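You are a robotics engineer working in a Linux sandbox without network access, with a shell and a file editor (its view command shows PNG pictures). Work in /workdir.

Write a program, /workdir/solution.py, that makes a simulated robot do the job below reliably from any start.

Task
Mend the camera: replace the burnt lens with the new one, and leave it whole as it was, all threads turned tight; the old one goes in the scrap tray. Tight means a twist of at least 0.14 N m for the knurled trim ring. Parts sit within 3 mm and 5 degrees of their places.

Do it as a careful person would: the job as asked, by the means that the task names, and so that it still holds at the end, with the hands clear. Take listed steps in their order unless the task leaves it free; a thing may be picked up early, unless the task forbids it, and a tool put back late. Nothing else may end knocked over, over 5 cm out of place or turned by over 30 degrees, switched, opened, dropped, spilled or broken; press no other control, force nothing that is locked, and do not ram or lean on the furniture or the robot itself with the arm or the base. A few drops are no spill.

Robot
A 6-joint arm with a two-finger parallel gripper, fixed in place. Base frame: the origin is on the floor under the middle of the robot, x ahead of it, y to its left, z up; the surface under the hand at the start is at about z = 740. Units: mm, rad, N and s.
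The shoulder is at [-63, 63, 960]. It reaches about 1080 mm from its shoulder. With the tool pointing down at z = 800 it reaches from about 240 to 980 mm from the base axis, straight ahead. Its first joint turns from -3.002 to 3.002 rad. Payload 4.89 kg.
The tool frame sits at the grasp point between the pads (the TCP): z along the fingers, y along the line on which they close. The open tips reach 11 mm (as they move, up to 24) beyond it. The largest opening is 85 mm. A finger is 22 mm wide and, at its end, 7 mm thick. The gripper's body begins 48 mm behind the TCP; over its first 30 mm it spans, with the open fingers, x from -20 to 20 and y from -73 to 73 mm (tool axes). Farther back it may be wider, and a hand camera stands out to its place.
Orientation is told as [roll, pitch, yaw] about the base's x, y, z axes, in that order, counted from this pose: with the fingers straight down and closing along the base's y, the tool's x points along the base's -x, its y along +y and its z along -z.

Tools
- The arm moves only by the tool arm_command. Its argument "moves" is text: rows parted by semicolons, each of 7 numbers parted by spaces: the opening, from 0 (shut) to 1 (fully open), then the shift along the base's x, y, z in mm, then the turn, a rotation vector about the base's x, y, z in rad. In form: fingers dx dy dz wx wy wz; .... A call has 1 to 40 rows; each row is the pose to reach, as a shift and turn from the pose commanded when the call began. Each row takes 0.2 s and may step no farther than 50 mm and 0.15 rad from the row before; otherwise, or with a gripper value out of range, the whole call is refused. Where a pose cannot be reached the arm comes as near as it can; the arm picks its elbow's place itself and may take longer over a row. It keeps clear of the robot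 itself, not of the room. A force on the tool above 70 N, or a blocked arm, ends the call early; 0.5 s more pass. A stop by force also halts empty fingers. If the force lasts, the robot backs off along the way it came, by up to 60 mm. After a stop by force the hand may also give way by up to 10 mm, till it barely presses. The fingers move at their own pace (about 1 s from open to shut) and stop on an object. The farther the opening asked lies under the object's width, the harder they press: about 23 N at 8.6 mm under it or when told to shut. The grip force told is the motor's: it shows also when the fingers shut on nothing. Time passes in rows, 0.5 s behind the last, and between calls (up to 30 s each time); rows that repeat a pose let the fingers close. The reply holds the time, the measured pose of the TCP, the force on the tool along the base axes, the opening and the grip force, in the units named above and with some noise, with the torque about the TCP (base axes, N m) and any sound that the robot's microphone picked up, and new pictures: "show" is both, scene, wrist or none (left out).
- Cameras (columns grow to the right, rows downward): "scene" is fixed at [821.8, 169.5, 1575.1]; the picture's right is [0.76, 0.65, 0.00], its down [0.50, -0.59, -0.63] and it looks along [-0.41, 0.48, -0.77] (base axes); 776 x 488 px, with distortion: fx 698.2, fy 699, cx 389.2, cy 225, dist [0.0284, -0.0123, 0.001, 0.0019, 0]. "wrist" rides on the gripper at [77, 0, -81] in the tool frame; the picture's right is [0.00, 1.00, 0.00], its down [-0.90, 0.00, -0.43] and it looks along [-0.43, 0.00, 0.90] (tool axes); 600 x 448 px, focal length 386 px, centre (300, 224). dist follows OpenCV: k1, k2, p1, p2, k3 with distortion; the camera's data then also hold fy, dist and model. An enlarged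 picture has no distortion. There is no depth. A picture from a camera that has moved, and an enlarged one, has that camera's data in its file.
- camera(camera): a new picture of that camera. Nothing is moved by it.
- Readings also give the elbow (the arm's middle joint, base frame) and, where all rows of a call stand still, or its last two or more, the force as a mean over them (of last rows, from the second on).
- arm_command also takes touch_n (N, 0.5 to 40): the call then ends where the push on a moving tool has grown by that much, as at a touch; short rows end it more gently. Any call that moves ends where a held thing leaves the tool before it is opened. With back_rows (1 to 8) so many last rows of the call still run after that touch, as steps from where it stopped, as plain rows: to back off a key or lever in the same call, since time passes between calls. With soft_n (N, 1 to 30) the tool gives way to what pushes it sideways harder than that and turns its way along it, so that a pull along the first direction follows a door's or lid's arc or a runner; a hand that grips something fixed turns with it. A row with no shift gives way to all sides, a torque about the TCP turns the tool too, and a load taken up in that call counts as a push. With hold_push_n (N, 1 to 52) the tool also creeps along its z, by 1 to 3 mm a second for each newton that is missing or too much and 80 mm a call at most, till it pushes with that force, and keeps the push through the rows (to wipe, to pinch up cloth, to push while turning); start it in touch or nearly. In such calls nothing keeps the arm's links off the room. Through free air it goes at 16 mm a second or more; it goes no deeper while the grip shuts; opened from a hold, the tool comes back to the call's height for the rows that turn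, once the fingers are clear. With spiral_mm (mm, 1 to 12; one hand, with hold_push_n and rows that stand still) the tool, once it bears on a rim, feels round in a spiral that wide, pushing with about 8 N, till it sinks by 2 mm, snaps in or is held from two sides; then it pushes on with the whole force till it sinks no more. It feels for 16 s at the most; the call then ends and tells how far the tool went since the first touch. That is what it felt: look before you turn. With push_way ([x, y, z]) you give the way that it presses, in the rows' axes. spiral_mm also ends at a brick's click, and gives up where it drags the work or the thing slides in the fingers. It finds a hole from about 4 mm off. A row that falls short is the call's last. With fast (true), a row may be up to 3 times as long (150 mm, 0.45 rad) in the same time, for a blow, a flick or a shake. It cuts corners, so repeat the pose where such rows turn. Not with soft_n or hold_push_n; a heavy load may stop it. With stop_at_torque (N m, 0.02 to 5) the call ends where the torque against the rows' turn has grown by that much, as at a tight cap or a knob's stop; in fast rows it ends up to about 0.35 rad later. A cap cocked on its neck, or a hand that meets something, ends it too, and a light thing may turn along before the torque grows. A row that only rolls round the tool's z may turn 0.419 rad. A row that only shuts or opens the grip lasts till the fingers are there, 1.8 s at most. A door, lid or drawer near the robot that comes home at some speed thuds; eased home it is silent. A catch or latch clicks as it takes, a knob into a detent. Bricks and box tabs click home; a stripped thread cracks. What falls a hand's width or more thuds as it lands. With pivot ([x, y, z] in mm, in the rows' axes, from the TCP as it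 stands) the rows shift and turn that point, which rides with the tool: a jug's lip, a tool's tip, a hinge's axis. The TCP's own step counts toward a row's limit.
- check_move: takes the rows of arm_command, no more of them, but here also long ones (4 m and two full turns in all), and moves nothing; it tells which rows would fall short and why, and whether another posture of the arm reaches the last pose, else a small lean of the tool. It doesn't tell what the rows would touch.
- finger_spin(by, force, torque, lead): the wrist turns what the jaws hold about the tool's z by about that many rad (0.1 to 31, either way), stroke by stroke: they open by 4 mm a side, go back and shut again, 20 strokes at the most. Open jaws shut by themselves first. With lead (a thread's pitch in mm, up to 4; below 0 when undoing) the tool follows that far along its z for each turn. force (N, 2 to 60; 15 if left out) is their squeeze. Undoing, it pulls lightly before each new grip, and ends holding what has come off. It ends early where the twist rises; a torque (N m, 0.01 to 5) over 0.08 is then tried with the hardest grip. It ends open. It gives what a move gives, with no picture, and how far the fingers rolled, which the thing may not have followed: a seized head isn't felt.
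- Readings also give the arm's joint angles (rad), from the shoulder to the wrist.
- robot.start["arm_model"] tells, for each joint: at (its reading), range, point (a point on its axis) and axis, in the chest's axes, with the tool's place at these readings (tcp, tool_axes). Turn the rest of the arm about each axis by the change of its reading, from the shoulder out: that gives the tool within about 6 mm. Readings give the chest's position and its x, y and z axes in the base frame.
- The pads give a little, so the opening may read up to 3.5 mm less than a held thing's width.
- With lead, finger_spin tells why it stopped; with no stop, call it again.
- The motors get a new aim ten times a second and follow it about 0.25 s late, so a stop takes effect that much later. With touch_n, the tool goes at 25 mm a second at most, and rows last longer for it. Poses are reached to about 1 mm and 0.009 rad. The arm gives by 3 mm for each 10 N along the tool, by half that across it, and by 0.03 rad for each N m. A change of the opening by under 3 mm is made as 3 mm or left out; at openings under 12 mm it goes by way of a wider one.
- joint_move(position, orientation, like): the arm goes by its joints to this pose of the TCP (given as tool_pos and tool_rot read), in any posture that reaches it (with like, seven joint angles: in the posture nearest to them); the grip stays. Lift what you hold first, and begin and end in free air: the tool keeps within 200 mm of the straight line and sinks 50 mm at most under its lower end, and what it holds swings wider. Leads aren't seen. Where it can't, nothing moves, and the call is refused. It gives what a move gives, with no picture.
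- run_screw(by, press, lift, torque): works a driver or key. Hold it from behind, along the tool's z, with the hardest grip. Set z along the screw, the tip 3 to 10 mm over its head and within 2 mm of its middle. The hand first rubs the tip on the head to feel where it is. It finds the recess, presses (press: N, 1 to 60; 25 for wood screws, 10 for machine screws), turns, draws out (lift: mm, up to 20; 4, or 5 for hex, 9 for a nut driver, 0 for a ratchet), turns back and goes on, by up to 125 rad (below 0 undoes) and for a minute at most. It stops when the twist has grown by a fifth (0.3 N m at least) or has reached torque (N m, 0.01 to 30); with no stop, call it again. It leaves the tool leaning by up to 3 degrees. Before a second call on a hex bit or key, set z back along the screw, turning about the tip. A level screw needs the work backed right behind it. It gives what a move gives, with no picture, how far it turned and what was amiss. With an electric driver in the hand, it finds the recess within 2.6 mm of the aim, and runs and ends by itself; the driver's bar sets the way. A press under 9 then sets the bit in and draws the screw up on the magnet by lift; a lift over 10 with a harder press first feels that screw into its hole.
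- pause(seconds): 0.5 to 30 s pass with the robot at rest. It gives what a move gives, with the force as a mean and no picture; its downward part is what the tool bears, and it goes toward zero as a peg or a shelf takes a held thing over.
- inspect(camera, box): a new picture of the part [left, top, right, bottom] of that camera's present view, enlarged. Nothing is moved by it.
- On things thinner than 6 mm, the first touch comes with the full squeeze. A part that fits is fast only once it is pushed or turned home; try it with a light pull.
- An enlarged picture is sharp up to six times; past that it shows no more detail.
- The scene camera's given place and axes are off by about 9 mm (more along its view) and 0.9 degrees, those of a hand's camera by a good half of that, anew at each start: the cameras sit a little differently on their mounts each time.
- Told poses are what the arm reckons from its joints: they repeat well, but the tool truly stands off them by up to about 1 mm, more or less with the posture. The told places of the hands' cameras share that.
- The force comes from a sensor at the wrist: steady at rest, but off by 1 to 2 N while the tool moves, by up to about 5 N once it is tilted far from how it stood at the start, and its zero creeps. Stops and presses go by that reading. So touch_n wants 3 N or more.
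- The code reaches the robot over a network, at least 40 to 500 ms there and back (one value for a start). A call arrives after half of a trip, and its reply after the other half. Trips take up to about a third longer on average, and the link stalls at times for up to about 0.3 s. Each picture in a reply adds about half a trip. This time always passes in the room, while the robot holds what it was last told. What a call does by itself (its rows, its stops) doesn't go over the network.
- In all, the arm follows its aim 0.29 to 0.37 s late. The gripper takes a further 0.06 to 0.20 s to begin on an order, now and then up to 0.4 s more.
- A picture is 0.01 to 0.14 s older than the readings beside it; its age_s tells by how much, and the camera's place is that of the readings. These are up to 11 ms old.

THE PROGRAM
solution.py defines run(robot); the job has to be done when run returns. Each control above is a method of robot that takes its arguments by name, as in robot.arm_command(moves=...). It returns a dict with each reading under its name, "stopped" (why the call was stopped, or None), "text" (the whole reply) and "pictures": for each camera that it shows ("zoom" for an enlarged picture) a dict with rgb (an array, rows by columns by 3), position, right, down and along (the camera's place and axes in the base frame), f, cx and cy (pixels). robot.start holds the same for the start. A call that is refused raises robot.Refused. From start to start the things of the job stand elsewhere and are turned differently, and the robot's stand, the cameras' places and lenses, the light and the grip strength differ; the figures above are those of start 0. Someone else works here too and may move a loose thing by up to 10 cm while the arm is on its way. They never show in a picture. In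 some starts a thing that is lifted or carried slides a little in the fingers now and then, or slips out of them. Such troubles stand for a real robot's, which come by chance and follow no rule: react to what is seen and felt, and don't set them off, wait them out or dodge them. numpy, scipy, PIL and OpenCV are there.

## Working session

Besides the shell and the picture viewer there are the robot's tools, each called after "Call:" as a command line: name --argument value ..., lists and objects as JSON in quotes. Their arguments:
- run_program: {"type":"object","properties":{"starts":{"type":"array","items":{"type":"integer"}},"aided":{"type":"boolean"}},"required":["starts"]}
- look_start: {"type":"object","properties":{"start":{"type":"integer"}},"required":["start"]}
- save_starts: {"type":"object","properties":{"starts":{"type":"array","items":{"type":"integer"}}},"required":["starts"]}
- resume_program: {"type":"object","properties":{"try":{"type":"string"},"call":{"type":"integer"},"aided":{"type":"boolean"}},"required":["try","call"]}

Start 0 reads:
time_s: 0.0
tool_pos: [137.1, 440.5, 990.3]
tool_rot: [0.002, 0.0, 0.0]
force: [-0.5, -0.1, -0.2]
torque: [0.0, -0.08, 0.0]
opening: 85.1
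grip_force: 0.1
joint angles: [1.093, -0.082, 0.0, 2.051, 1.969, 1.571, 1.093]
elbow: [38.2, -28.0, 1384.1]
chest position: [-0.0, -0.0, 960.0]
chest axes: [[1.0, -0.0002, 0.0], [0.0002, 1.0, 0.0], [0.0, 0.0, 1.0]]
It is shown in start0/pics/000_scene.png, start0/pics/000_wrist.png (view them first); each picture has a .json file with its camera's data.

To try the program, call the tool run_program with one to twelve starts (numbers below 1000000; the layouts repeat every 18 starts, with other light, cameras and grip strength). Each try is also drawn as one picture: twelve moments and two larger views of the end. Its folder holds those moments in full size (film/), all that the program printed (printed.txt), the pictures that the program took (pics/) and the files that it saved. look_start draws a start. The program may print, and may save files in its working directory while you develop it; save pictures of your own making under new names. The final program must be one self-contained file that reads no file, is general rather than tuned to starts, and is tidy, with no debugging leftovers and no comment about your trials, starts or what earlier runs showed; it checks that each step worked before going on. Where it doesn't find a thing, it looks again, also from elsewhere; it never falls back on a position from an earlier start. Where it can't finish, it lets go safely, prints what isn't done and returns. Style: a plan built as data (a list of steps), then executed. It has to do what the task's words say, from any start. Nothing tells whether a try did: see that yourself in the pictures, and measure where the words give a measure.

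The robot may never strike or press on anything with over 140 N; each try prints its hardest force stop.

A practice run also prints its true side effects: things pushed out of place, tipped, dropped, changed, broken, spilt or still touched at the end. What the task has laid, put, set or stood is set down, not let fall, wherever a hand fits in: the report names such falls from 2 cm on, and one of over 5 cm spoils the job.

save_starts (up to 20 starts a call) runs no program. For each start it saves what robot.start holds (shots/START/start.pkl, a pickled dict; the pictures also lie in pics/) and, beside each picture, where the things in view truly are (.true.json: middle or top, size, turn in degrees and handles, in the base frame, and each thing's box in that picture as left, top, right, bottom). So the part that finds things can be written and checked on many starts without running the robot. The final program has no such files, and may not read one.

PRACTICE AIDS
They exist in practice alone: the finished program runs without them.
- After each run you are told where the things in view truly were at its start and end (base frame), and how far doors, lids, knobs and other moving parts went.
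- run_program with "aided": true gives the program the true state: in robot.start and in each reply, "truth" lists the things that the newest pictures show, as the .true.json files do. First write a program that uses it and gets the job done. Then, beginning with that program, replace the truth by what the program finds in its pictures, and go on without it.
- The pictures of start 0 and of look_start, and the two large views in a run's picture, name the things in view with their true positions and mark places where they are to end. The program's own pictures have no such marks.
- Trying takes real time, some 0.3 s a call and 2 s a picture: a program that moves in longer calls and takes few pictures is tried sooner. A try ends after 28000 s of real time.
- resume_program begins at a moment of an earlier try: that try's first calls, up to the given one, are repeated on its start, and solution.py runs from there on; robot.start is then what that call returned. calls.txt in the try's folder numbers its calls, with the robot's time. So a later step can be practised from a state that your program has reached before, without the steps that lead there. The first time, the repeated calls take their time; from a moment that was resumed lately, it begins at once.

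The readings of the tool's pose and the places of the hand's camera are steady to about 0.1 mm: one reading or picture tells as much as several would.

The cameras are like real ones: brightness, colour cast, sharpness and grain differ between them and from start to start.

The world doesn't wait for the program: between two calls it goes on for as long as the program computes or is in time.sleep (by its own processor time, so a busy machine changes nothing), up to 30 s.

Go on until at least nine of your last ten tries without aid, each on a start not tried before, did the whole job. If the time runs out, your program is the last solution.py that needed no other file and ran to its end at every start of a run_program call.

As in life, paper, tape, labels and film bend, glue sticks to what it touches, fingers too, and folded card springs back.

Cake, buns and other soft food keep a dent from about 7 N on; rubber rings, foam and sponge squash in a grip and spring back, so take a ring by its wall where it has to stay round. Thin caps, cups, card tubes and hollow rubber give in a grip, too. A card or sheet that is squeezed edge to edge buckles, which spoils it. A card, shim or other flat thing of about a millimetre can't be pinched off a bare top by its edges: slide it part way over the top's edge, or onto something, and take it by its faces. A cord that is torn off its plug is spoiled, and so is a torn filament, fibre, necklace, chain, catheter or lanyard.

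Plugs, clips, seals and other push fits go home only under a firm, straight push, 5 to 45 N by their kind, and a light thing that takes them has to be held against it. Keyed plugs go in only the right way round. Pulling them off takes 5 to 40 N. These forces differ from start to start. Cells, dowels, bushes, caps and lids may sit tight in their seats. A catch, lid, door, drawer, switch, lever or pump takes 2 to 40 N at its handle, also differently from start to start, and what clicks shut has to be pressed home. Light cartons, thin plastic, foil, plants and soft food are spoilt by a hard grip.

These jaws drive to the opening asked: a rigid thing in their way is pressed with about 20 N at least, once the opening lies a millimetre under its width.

```bash
cd /workdir; ls -laR . | head -50; cat start0/pics/*.json
```

```text
.:
total 16
drwxr-xr-x  4 agent agent 4096 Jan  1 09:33 .
drwxr-xr-x 22 root  root  4096 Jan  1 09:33 ..
drwxr-xr-x  2 agent agent 4096 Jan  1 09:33 pics
drwxr-xr-x  3 agent agent 4096 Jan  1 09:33 start0

./pics:
total 8
drwxr-xr-x 2 agent agent 4096 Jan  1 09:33 .
drwxr-xr-x 4 agent agent 4096 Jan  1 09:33 ..

./start0:
total 12
drwxr-xr-x 3 agent agent 4096 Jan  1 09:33 .
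drwxr-xr-x 4 agent agent 4096 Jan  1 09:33 ..
drwxr-xr-x 2 agent agent 4096 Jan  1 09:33 pics

./start0/pics:
total 948
drwxr-xr-x 2 agent agent   4096 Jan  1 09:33 .
drwxr-xr-x 3 agent agent   4096 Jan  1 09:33 ..
-rw-r--r-- 1 agent agent    269 Jan  1  1970 000_scene.json
-rw-r--r-- 1 agent agent 602682 Jan  1  1970 000_scene.png
-rw-r--r-- 1 agent agent    193 Jan  1  1970 000_wrist.json
-rw-r--r-- 1 agent agent 347960 Jan  1  1970 000_wrist.png
{"position": [821.8, 169.5, 1575.1], "right": [0.7599, 0.65, 0.0], "down": [0.5035, -0.5887, -0.6324], "along": [-0.411, 0.4806, -0.7747], "f": 698.2, "cx": 389.2, "cy": 225.0, "fy": 699.0, "dist": [0.0284, -0.0123, 0.001, 0.0019, 0], "model": "radial", "age_s": 0.035}{"position": [60.1, 440.0, 1070.8], "right": [-0.0002, 1.0, 0.0007], "down": [0.9024, -0.0001, 0.4308], "along": [0.4308, 0.0007, -0.9024], "f": 386.5, "cx": 300.0, "cy": 224.0, "age_s": 0.032}
```

View /workdir/start0/pics/000_scene.png

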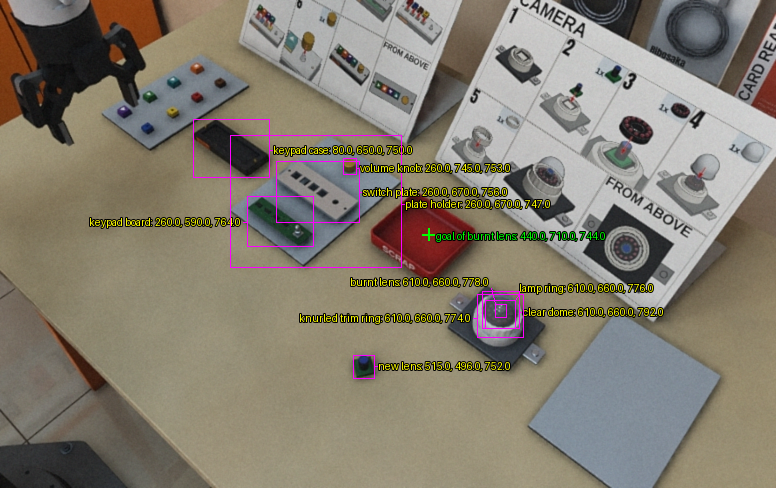

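View /workdir/start0/pics/000_wrist.png

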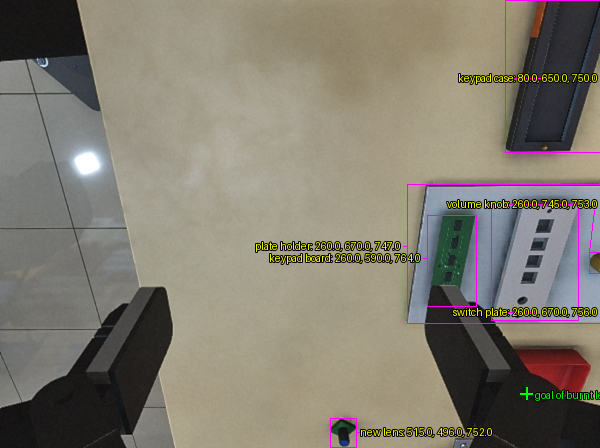

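Call:
save_starts --starts '[0,1,2,3,4,5,6,7,8,9,10,11,12,13,14,15,16,17]'

```text
shots/0: start.pkl, pics/000_scene.true.json, pics/000_wrist.true.json
shots/1: start.pkl, pics/000_scene.true.json, pics/000_wrist.true.json
shots/2: start.pkl, pics/000_scene.true.json, pics/000_wrist.true.json
shots/3: start.pkl, pics/000_scene.true.json, pics/000_wrist.true.json
shots/4: start.pkl, pics/000_scene.true.json, pics/000_wrist.true.json
shots/5: start.pkl, pics/000_scene.true.json, pics/000_wrist.true.json
shots/6: start.pkl, pics/000_scene.true.json, pics/000_wrist.true.json
shots/7: start.pkl, pics/000_scene.true.json, pics/000_wrist.true.json
shots/8: start.pkl, pics/000_scene.true.json, pics/000_wrist.true.json
shots/9: start.pkl, pics/000_scene.true.json, pics/000_wrist.true.json
shots/10: start.pkl, pics/000_scene.true.json, pics/000_wrist.true.json
shots/11: start.pkl, pics/000_scene.true.json, pics/000_wrist.true.json
shots/12: start.pkl, pics/000_scene.true.json, pics/000_wrist.true.json
shots/13: start.pkl, pics/000_scene.true.json, pics/000_wrist.true.json
shots/14: start.pkl, pics/000_scene.true.json, pics/000_wrist.true.json
shots/15: start.pkl, pics/000_scene.true.json, pics/000_wrist.true.json
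shots/16: start.pkl, pics/000_scene.true.json, pics/000_wrist.true.json
shots/17: start.pkl, pics/000_scene.true.json, pics/000_wrist.true.json
```

Call:
look_start --start 1

```text
time_s: 0.0
tool_pos: [17.9, 589.7, 1031.8]
tool_rot: [0.0, 0.0, 0.0]
force: [0.2, -0.2, 0.2]
torque: [0.02, 0.03, 0.0]
opening: 85.1
grip_force: 0.1
joint angles: [1.414, 0.229, 0.0, 1.599, 1.829, 1.571, 1.414]
elbow: [68.0, 96.9, 1374.1]
chest position: [0.0, -0.1, 959.9]
chest axes: [[1.0, -0.0002, 0.0], [0.0002, 1.0, 0.0], [0.0, 0.0, 1.0]]
pictures: runs/002_start1/pics/000_scene.png, runs/002_start1/pics/000_wrist.png
```

```bash
cd /workdir; cat shots/0/pics/000_scene.true.json; echo; ls shots/0 shots/0/pics; python3 -c "
import pickle
d=pickle.load(open('shots/0/start.pkl','rb'))
for k,v in d.items():
    if k=='pictures':
        for n,p in v.items(): print(n,{a:(b.shape if a=='rgb' else b) for a,b in p.items()})
    else: print(k,v)
"; nproc; free -g; python3 -c "import cv2,scipy,numpy;print(cv2.__version__,scipy.__version__,numpy.__version__)"; pip list 2>/dev/null
```

```text
{"time_s": 0.0, "things": [{"name": "new lens", "centre": [515.0, 496.0, 752.0], "size": [24.0, 24.0, 24.0], "yaw": -35.0, "tilt": 0, "foot_top_z": [740.0, 764.0], "box": [353, 355, 374, 378]}, {"name": "lamp ring", "centre": [610.0, 660.0, 776.0], "size": [38.0, 38.0, 8.0], "yaw": 0.0, "tilt": 0, "foot_top_z": [772.0, 780.0], "box": [485, 300, 515, 328]}, {"name": "clear dome", "centre": [610.0, 660.0, 792.0], "size": [51.0, 51.0, 40.0], "yaw": 0.0, "tilt": 0, "foot_top_z": [772.0, 811.0], "box": [482, 291, 519, 328]}, {"name": "knurled trim ring", "centre": [610.0, 660.0, 774.0], "size": [59.0, 59.0, 14.0], "yaw": 0.0, "tilt": 0, "foot_top_z": [767.0, 781.0], "box": [477, 294, 523, 337]}, {"name": "burnt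 lens", "centre": [610.0, 660.0, 778.0], "size": [24.0, 24.0, 24.0], "yaw": 0.0, "tilt": 0, "foot_top_z": [766.0, 790.0], "box": [495, 304, 506, 317]}, {"name": "wdc scrap", "top": [440.0, 710.0, 744.0], "size": [114.0, 104.0], "yaw": 0.0}, {"name": "keypad board", "centre": [260.0, 590.0, 764.0], "size": [110.0, 30.0, 20.0], "yaw": 0.0, "tilt": 0, "foot_top_z": [754.0, 774.0], "box": [247, 196, 313, 246]}, {"name": "keypad case", "centre": [80.0, 650.0, 750.0], "size": [132.0, 50.0, 21.0], "yaw": 0.0, "tilt": 0, "foot_top_z": [740.0, 761.0], "box": [193, 119, 269, 177]}, {"name": "switch plate", "centre": [260.0, 670.0, 756.0], "size": [130.0, 50.0, 5.0], "yaw": 0.0, "tilt": 0, "foot_top_z": [754.0, 759.0], "box": [276, 161, 359, 222]}, {"name": "plate holder", "centre": [260.0, 670.0, 747.0], "size": [160.0, 220.0, 14.0], "yaw": 0.0, "tilt": 0, "foot_top_z": [740.0, 754.0], "box": [230, 135, 401, 267]}, {"name": "volume knob", "centre": [260.0, 745.0, 753.0], "size": [20.0, 20.0, 15.0], "yaw": 0.0, "tilt": 0, "foot_top_z": [746.0, 761.0], "box": [343, 158, 356, 174]}]}
shots/0:
pics
start.pkl

shots/0/pics:
000_scene.json
000_scene.png
000_scene.true.json
000_wrist.json
000_wrist.png
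000_wrist.true.json
stopped None
text time_s: 0.0
tool_pos: [137.1, 440.5, 990.3]
tool_rot: [0.002, 0.0, 0.0]
force: [-0.5, -0.1, -0.2]
torque: [0.0, -0.08, 0.0]
opening: 85.1
grip_force: 0.1
joint angles: [1.093, -0.082, 0.0, 2.051, 1.969, 1.571, 1.093]
elbow: [38.2, -28.0, 1384.1]
chest position: [-0.0, -0.0, 960.0]
chest axes: [[1.0, -0.0002, 0.0], [0.0002, 1.0, 0.0], [0.0, 0.0, 1.0]]
time_s 0.0
tool_pos [137.1, 440.5, 990.3]
tool_rot [0.002, 0.0, 0.0]
force [-0.5, -0.1, -0.2]
torque [0.0, -0.08, 0.0]
opening 85.1
grip_force 0.1
joint angles [1.093, -0.082, 0.0, 2.051, 1.969, 1.571, 1.093]
elbow [38.2, -28.0, 1384.1]
chest position [-0.0, -0.0, 960.0]
chest axes [[1.0, -0.0002, 0.0], [0.0002, 1.0, 0.0], [0.0, 0.0, 1.0]]
scene {'position': array([ 821.8,  169.5, 1575.1]), 'right': array([0.7599, 0.65  , 0.    ]), 'down': array([ 0.5035, -0.5887, -0.6324]), 'along': array([-0.411 ,  0.4806, -0.7747]), 'f': 698.2, 'cx': 389.2, 'cy': 225.0, 'fy': 699.0, 'dist': array([ 0.0284, -0.0123,  0.001 ,  0.0019,  0.    ]), 'model': 'radial', 'age_s': 0.035, 'rgb': (488, 776, 3)}
wrist {'position': array([  60.1,  440. , 1070.8]), 'right': array([-2.e-04,  1.e+00,  7.e-04]), 'down': array([ 9.024e-01, -1.000e-04,  4.308e-01]), 'along': array([ 4.308e-01,  7.000e-04, -9.024e-01]), 'f': 386.5, 'cx': 300.0, 'cy': 224.0, 'age_s': 0.032, 'rgb': (448, 600, 3)}
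arm_model {'at': [1.0931, -0.08255, 0.0, 2.05006, 1.96838, 1.57045, 1.09345], 'range': [[-2.96706, 2.96706], [-1.65806, 1.95477], [0.0, 0.0], [0.03491, 2.86234], [-1.15192, 4.76475], [-2.96706, 2.96706], [-3.05433, 3.05433]], 'point': [[60.0, 0.0, 0.0], [-62.6, 63.4, 0.0], [-62.6, 63.4, 0.0], [37.7, -27.9, 423.6], [203.9, 293.2, 272.1], [91.1, 351.6, 272.1], [137.1, 440.5, 172.2]], 'axis': [[0.0, 0.0, 1.0], [-0.8881, 0.4597, 0.0], [0.0, 0.0, 0.0], [-0.8881, 0.4597, 0.0], [0.8881, -0.4597, 0.0], [-0.4597, -0.8881, -0.0009], [0.0001, 0.001, -1.0]], 'slides': [False, False, False, False, False, False, False], 'tcp': [137.1, 440.6, 30.2], 'tool_axes': [[-1.0, 0.0003, -0.0001], [0.0003, 1.0, 0.001], [0.0001, 0.001, -1.0]]}
2
               total        used        free      shared  buff/cache   available
Mem:               3           0           3           0           0           3
Swap:              0           0           0
4.12.0 1.16.1 2.3.5
```

View /workdir/runs/002_start1/pics/000_scene.png

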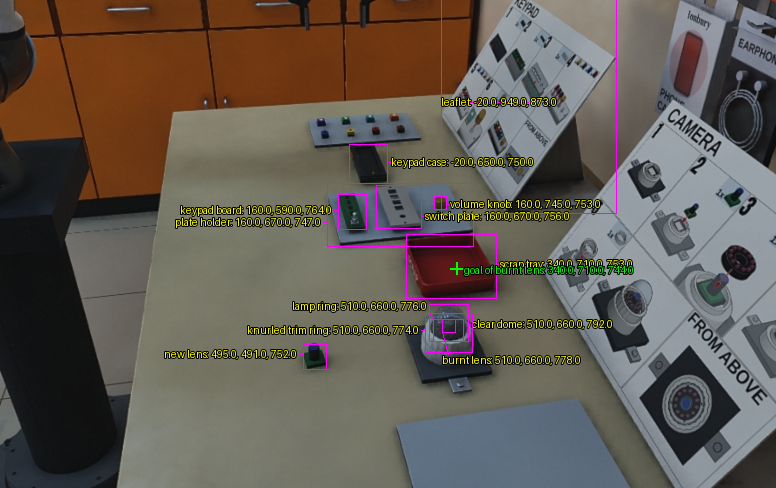

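```bash
cd /workdir; cat > ov.py <<'E'
import pickle,json,numpy as np,cv2
ims=[];ws=[]
for s in range(18):
    d=pickle.load(open(f'shots/{s}/start.pkl','rb'))
    t=json.load(open(f'shots/{s}/pics/000_scene.true.json'))
    print(s,d['tool_pos'],d['tool_rot'],d['joint angles'],d['chest position'],d['pictures']['scene']['position'],d['pictures']['scene']['f'],d['pictures']['scene']['rgb'].shape,d['pictures']['wrist']['f'],d['pictures']['wrist']['rgb'].shape, d['arm_model']['point'][1])
    for th in t['things']:
        if any(k in th['name'] for k in['lens','scrap','ring','dome']): print('    ',th['name'],th.get('centre',th.get('top')),th['size'],th['yaw'])
    im=cv2.resize(d['pictures']['scene']['rgb'][...,::-1].copy(),(776,488))
    cv2.putText(im,str(s),(10,30),0,1,(0,255,255),2)
    ims.append(im)
for k in range(3):
    cv2.imwrite(f'pics/ov{k}.png',np.vstack([np.hstack(ims[6*k+2*i:6*k+2*i+2]) for i in range(3)]))
E
python3 ov.py
```

```text
0 [137.1, 440.5, 990.3] [0.002, 0.0, 0.0] [1.093, -0.082, 0.0, 2.051, 1.969, 1.571, 1.093] [-0.0, -0.0, 960.0] [ 821.8  169.5 1575.1] 698.2 (488, 776, 3) 386.5 (448, 600, 3) [-62.6, 63.4, 0.0]
     new lens [515.0, 496.0, 752.0] [24.0, 24.0, 24.0] -35.0
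     lamp ring [610.0, 660.0, 776.0] [38.0, 38.0, 8.0] 0.0
     clear dome [610.0, 660.0, 792.0] [51.0, 51.0, 40.0] 0.0
     knurled trim ring [610.0, 660.0, 774.0] [59.0, 59.0, 14.0] 0.0
     burnt lens [610.0, 660.0, 778.0] [24.0, 24.0, 24.0] 0.0
     wdc scrap [440.0, 710.0, 744.0] [114.0, 104.0] 0.0
1 [17.9, 589.7, 1031.8] [0.0, 0.0, 0.0] [1.414, 0.229, 0.0, 1.599, 1.829, 1.571, 1.414] [0.0, -0.1, 959.9] [1162.4  433.8 1363.5] 698.2 (488, 776, 3) 386.5 (448, 600, 3) [-76.3, 21.7, 0.0]
     new lens [495.0, 491.0, 752.0] [24.0, 24.0, 24.0] -85.0
     lamp ring [510.0, 660.0, 776.0] [38.0, 38.0, 8.0] 0.0
     clear dome [510.0, 660.0, 792.0] [51.0, 51.0, 40.0] 0.0
     knurled trim ring [510.0, 660.0, 774.0] [59.0, 59.0, 14.0] 0.0
     burnt lens [510.0, 660.0, 778.0] [24.0, 24.0, 24.0] 0.0
     wdc scrap [340.0, 710.0, 744.0] [114.0, 104.0] 0.0
     scrap tray [340.0, 710.0, 753.0] [120.0, 110.0, 26.0] 0.0
2 [391.1, 355.1, 1071.3] [0.0, -0.002, -0.002] [0.541, -0.045, 0.0, 1.799, 1.756, 1.571, 0.541] [-0.1, 0.0, 960.1] [1383.   350.6 1619.5] 698.2 (488, 776, 3) 386.5 (448, 600, 3) [-11.0, 118.3, 0.0]
     new lens [490.0, 611.0, 752.0] [24.0, 24.0, 24.0] -134.0
     lamp ring [510.0, 710.0, 776.0] [38.0, 38.0, 8.0] 0.0
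     clear dome [510.0, 710.0, 792.0] [51.0, 51.0, 40.0] 0.0
     knurled trim ring [510.0, 710.0, 774.0] [59.0, 59.0, 14.0] 0.0
     burnt lens [510.0, 710.0, 778.0] [24.0, 24.0, 24.0] 0.0
     wdc scrap [373.0, 632.0, 744.0] [114.0, 104.0] 163.0
     scrap tray [373.0, 632.0, 753.0] [120.0, 110.0, 26.0] 163.0
3 [550.9, 102.9, 995.4] [0.0, 0.0, 0.0] [-0.065, 0.047, 0.0, 1.909, 1.955, 1.571, -0.065] [-0.1, -0.0, 960.1] [1198.2  442.5 1639.8] 694.7 (488, 776, 3) 386.5 (448, 600, 3) [68.8, 137.7, 0.0]
     new lens [723.0, 554.0, 752.0] [24.0, 24.0, 24.0] -93.0
     lamp ring [660.0, 660.0, 776.0] [38.0, 38.0, 8.0] 0.0
     clear dome [660.0, 660.0, 792.0] [51.0, 51.0, 40.0] 0.0
     knurled trim ring [660.0, 660.0, 774.0] [59.0, 59.0, 14.0] 0.0
     burnt lens [660.0, 660.0, 778.0] [24.0, 24.0, 24.0] 0.0
     wdc scrap [567.0, 510.0, 744.0] [114.0, 104.0] -9.0
4 [214.9, 510.9, 1031.6] [0.0, 0.0, 0.0] [1.023, 0.096, 0.0, 1.758, 1.852, 1.571, 1.023] [-0.1, 0.0, 960.1] [1190.   315.8 1328.4] 698.2 (488, 776, 3) 386.5 (448, 600, 3) [-57.8, 71.9, 0.0]
     new lens [480.0, 579.0, 752.0] [24.0, 24.0, 24.0] -25.0
     lamp ring [610.0, 660.0, 776.0] [38.0, 38.0, 8.0] 0.0
     clear dome [610.0, 660.0, 792.0] [51.0, 51.0, 40.0] 0.0
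     knurled trim ring [610.0, 660.0, 774.0] [59.0, 59.0, 14.0] 0.0
     burnt lens [610.0, 660.0, 778.0] [24.0, 24.0, 24.0] 0.0
     wdc scrap [440.0, 710.0, 744.0] [114.0, 104.0] 0.0
     scrap tray [440.0, 710.0, 753.0] [120.0, 110.0, 26.0] 0.0
5 [383.0, 360.9, 1083.7] [-0.002, 0.001, -0.002] [0.56, -0.051, 0.0, 1.772, 1.717, 1.571, 0.562] [0.1, -0.0, 960.0] [   6.   312.8 1448.4] 698.2 (488, 776, 3) 386.5 (448, 600, 3) [-13.4, 116.9, 0.0]
     new lens [482.0, 611.0, 752.0] [24.0, 24.0, 24.0] 90.0
     lamp ring [560.0, 710.0, 776.0] [38.0, 38.0, 8.0] 0.0
     clear dome [560.0, 710.0, 792.0] [51.0, 51.0, 40.0] 0.0
     knurled trim ring [560.0, 710.0, 774.0] [59.0, 59.0, 14.0] 0.0
     burnt lens [560.0, 710.0, 778.0] [24.0, 24.0, 24.0] 0.0
     wdc scrap [381.0, 677.0, 744.0] [114.0, 104.0] 14.0
6 [464.9, 244.7, 1009.1] [0.002, -0.002, 0.002] [0.257, -0.037, 0.0, 1.957, 1.922, 1.571, 0.255] [0.1, 0.2, 960.0] [1035.9  121.1 1501.6] 698.2 (488, 776, 3) 386.5 (448, 600, 3) [25.0, 133.5, 0.0]
     new lens [487.0, 571.0, 752.0] [24.0, 24.0, 24.0] -121.0
     lamp ring [560.0, 660.0, 776.0] [38.0, 38.0, 8.0] 0.0
     clear dome [560.0, 660.0, 792.0] [51.0, 51.0, 40.0] 0.0
     knurled trim ring [560.0, 660.0, 774.0] [59.0, 59.0, 14.0] 0.0
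     burnt lens [560.0, 660.0, 778.0] [24.0, 24.0, 24.0] 0.0
     wdc scrap [390.0, 710.0, 744.0] [114.0, 104.0] 0.0
7 [222.1, 463.0, 1061.5] [0.0, 0.0, 0.0] [0.956, -0.028, 0.0, 1.806, 1.78, 1.571, 0.956] [0.1, 0.0, 959.9] [1265.6  239.4 1630.3] 698.2 (488, 776, 3) 386.5 (448, 600, 3) [-52.8, 79.5, 0.0]
     new lens [500.0, 754.0, 752.0] [24.0, 24.0, 24.0] 169.0
     lamp ring [510.0, 660.0, 776.0] [38.0, 38.0, 8.0] 0.0
     clear dome [510.0, 660.0, 792.0] [51.0, 51.0, 40.0] 0.0
     knurled trim ring [510.0, 660.0, 774.0] [59.0, 59.0, 14.0] 0.0
     burnt lens [510.0, 660.0, 778.0] [24.0, 24.0, 24.0] 0.0
     wdc scrap [340.0, 710.0, 744.0] [114.0, 104.0] 0.0
     scrap tray [340.0, 710.0, 753.0] [120.0, 110.0, 26.0] 0.0
8 [541.3, 222.8, 1035.7] [0.0, -0.002, 0.0] [0.178, 0.084, 0.0, 1.761, 1.845, 1.571, 0.178] [0.1, -0.1, 960.0] [ 187.1  233.5 1583.9] 698.2 (488, 776, 3) 386.5 (448, 600, 3) [35.6, 135.8, 0.0]
     new lens [492.0, 746.0, 752.0] [24.0, 24.0, 24.0] -95.0
     lamp ring [610.0, 660.0, 776.0] [38.0, 38.0, 8.0] 0.0
     clear dome [610.0, 660.0, 792.0] [51.0, 51.0, 40.0] 0.0
     knurled trim ring [610.0, 660.0, 774.0] [59.0, 59.0, 14.0] 0.0
     burnt lens [610.0, 660.0, 778.0] [24.0, 24.0, 24.0] 0.0
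     wdc scrap [463.0, 513.0, 744.0] [114.0, 104.0] 170.0
     scrap tray [463.0, 513.0, 753.0] [120.0, 110.0, 26.0] 170.0
9 [531.5, 178.8, 1032.7] [0.002, 0.0, 0.0] [0.093, 0.023, 0.0, 1.833, 1.855, 1.569, 0.094] [-0.1, -0.0, 960.2] [1249.8  318.2 1493.4] 694.9 (488, 776, 3) 386.5 (448, 600, 3) [47.2, 137.4, 0.0]
     new lens [597.0, 494.0, 752.0] [24.0, 24.0, 24.0] 146.0
     lamp ring [610.0, 660.0, 776.0] [38.0, 38.0, 8.0] 0.0
     clear dome [610.0, 660.0, 792.0] [51.0, 51.0, 40.0] 0.0
     knurled trim ring [610.0, 660.0, 774.0] [59.0, 59.0, 14.0] 0.0
     burnt lens [610.0, 660.0, 778.0] [24.0, 24.0, 24.0] 0.0
     wdc scrap [435.0, 580.0, 744.0] [114.0, 104.0] 71.0
10 [206.8, 439.2, 1073.7] [0.0, 0.0, 0.0] [0.955, -0.101, 0.0, 1.845, 1.742, 1.571, 0.955] [0.1, -0.0, 960.0] [ 930.4  279.  1596.9] 698.2 (488, 776, 3) 386.5 (448, 600, 3) [-52.6, 79.8, 0.0]
     new lens [564.0, 591.0, 752.0] [24.0, 24.0, 24.0] 56.0
     lamp ring [610.0, 660.0, 776.0] [38.0, 38.0, 8.0] 0.0
     clear dome [610.0, 660.0, 792.0] [51.0, 51.0, 40.0] 0.0
     knurled trim ring [610.0, 660.0, 774.0] [59.0, 59.0, 14.0] 0.0
     burnt lens [610.0, 660.0, 778.0] [24.0, 24.0, 24.0] 0.0
     wdc scrap [444.0, 588.0, 744.0] [114.0, 104.0] -91.0
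     scrap tray [444.0, 588.0, 753.0] [120.0, 110.0, 26.0] -91.0
11 [423.0, 337.3, 1037.6] [0.0, 0.0, 0.0] [0.475, -0.002, 0.0, 1.845, 1.843, 1.571, 0.475] [-0.0, 0.0, 959.9] [  73.3  191.8 1472.7] 698.2 (488, 776, 3) 386.5 (448, 600, 3) [-3.1, 122.7, 0.0]
     new lens [404.0, 533.0, 752.0] [24.0, 24.0, 24.0] -22.0
     lamp ring [560.0, 660.0, 776.0] [38.0, 38.0, 8.0] 0.0
     clear dome [560.0, 660.0, 792.0] [51.0, 51.0, 40.0] 0.0
     knurled trim ring [560.0, 660.0, 774.0] [59.0, 59.0, 14.0] 0.0
     burnt lens [560.0, 660.0, 778.0] [24.0, 24.0, 24.0] 0.0
     wdc scrap [390.0, 710.0, 744.0] [114.0, 104.0] 0.0
12 [42.0, 643.4, 988.3] [0.0, 0.0, 0.0] [1.389, 0.38, 0.0, 1.513, 1.894, 1.571, 1.389] [-0.1, 0.0, 960.0] [ 809.1  279.9 1646.9] 698.2 (488, 776, 3) 386.5 (448, 600, 3) [-75.7, 24.9, 0.0]
     new lens [448.0, 565.0, 752.0] [24.0, 24.0, 24.0] -166.0
     lamp ring [610.0, 660.0, 776.0] [38.0, 38.0, 8.0] 0.0
     clear dome [610.0, 660.0, 792.0] [51.0, 51.0, 40.0] 0.0
     knurled trim ring [610.0, 660.0, 774.0] [59.0, 59.0, 14.0] 0.0
     burnt lens [610.0, 660.0, 778.0] [24.0, 24.0, 24.0] 0.0
     wdc scrap [440.0, 710.0, 744.0] [114.0, 104.0] 0.0
13 [26.7, 434.3, 1044.1] [0.0, 0.0, 0.0] [1.335, -0.157, 0.0, 1.969, 1.812, 1.571, 1.335] [-0.0, -0.2, 959.7] [1021.8  -37.5 1391.1] 698.2 (488, 776, 3) 386.5 (448, 600, 3) [-74.2, 32.3, 0.0]
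     new lens [479.0, 511.0, 752.0] [24.0, 24.0, 24.0] -144.0
     lamp ring [610.0, 660.0, 776.0] [38.0, 38.0, 8.0] 0.0
     clear dome [610.0, 660.0, 792.0] [51.0, 51.0, 40.0] 0.0
     knurled trim ring [610.0, 660.0, 774.0] [59.0, 59.0, 14.0] 0.0
     burnt lens [610.0, 660.0, 778.0] [24.0, 24.0, 24.0] 0.0
     wdc scrap [443.0, 630.0, 744.0] [114.0, 104.0] 88.0
14 [566.7, 195.8, 1049.1] [0.0, -0.002, 0.0] [0.12, 0.106, 0.0, 1.7, 1.808, 1.571, 0.12] [-0.0, 0.1, 959.8] [  50.8  214.3 1585.6] 698.2 (488, 776, 3) 386.5 (448, 600, 3) [43.5, 137.0, 0.0]
     new lens [456.0, 645.0, 752.0] [24.0, 24.0, 24.0] -51.0
     lamp ring [560.0, 760.0, 776.0] [38.0, 38.0, 8.0] 0.0
     clear dome [560.0, 760.0, 792.0] [51.0, 51.0, 40.0] 0.0
     knurled trim ring [560.0, 760.0, 774.0] [59.0, 59.0, 14.0] 0.0
     burnt lens [560.0, 760.0, 778.0] [24.0, 24.0, 24.0] 0.0
     wdc scrap [390.0, 810.0, 744.0] [114.0, 104.0] 0.0
15 [453.4, 382.3, 1008.1] [0.0, 0.0, 0.0] [0.525, 0.147, 0.0, 1.763, 1.909, 1.571, 0.524] [0.1, 0.1, 959.9] [1245.   441.  1472.2] 698.2 (488, 776, 3) 386.5 (448, 600, 3) [-9.1, 119.4, 0.0]
     new lens [517.0, 519.0, 752.0] [24.0, 24.0, 24.0] 6.0
     lamp ring [610.0, 660.0, 776.0] [38.0, 38.0, 8.0] 0.0
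     clear dome [610.0, 660.0, 792.0] [51.0, 51.0, 40.0] 0.0
     knurled trim ring [610.0, 660.0, 774.0] [59.0, 59.0, 14.0] 0.0
     burnt lens [610.0, 660.0, 778.0] [24.0, 24.0, 24.0] 0.0
     wdc scrap [468.0, 677.0, 744.0] [114.0, 104.0] -88.0
     scrap tray [468.0, 677.0, 753.0] [120.0, 110.0, 26.0] -88.0
16 [452.2, 441.3, 1036.3] [0.0, 0.0, 0.0] [0.614, 0.225, 0.0, 1.592, 1.817, 1.571, 0.616] [-0.1, 0.1, 960.0] [1217.7  414.2 1446.3] 698.2 (488, 776, 3) 386.5 (448, 600, 3) [-19.6, 112.7, 0.0]
     new lens [728.0, 528.0, 752.0] [24.0, 24.0, 24.0] -138.0
     lamp ring [660.0, 660.0, 776.0] [38.0, 38.0, 8.0] 0.0
     clear dome [660.0, 660.0, 792.0] [51.0, 51.0, 40.0] 0.0
     knurled trim ring [660.0, 660.0, 774.0] [59.0, 59.0, 14.0] 0.0
     burnt lens [660.0, 660.0, 778.0] [24.0, 24.0, 24.0] 0.0
     wdc scrap [503.0, 694.0, 744.0] [114.0, 104.0] -62.0
     scrap tray [503.0, 694.0, 753.0] [120.0, 110.0, 26.0] -62.0
17 [81.8, 469.4, 992.3] [0.0, 0.0, 0.0] [1.236, -0.028, 0.0, 1.993, 1.967, 1.571, 1.236] [0.1, 0.2, 960.0] [ 989.   260.4 1408.4] 698.2 (488, 776, 3) 386.5 (448, 600, 3) [-70.3, 45.5, 0.0]
     new lens [353.0, 602.0, 752.0] [24.0, 24.0, 24.0] -106.0
     lamp ring [510.0, 660.0, 776.0] [38.0, 38.0, 8.0] 0.0
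     clear dome [510.0, 660.0, 792.0] [51.0, 51.0, 40.0] 0.0
     knurled trim ring [510.0, 660.0, 774.0] [59.0, 59.0, 14.0] 0.0
     burnt lens [510.0, 660.0, 778.0] [24.0, 24.0, 24.0] 0.0
     wdc scrap [340.0, 710.0, 744.0] [114.0, 104.0] 0.0
     scrap tray [340.0, 710.0, 753.0] [120.0, 110.0, 26.0] 0.0
```

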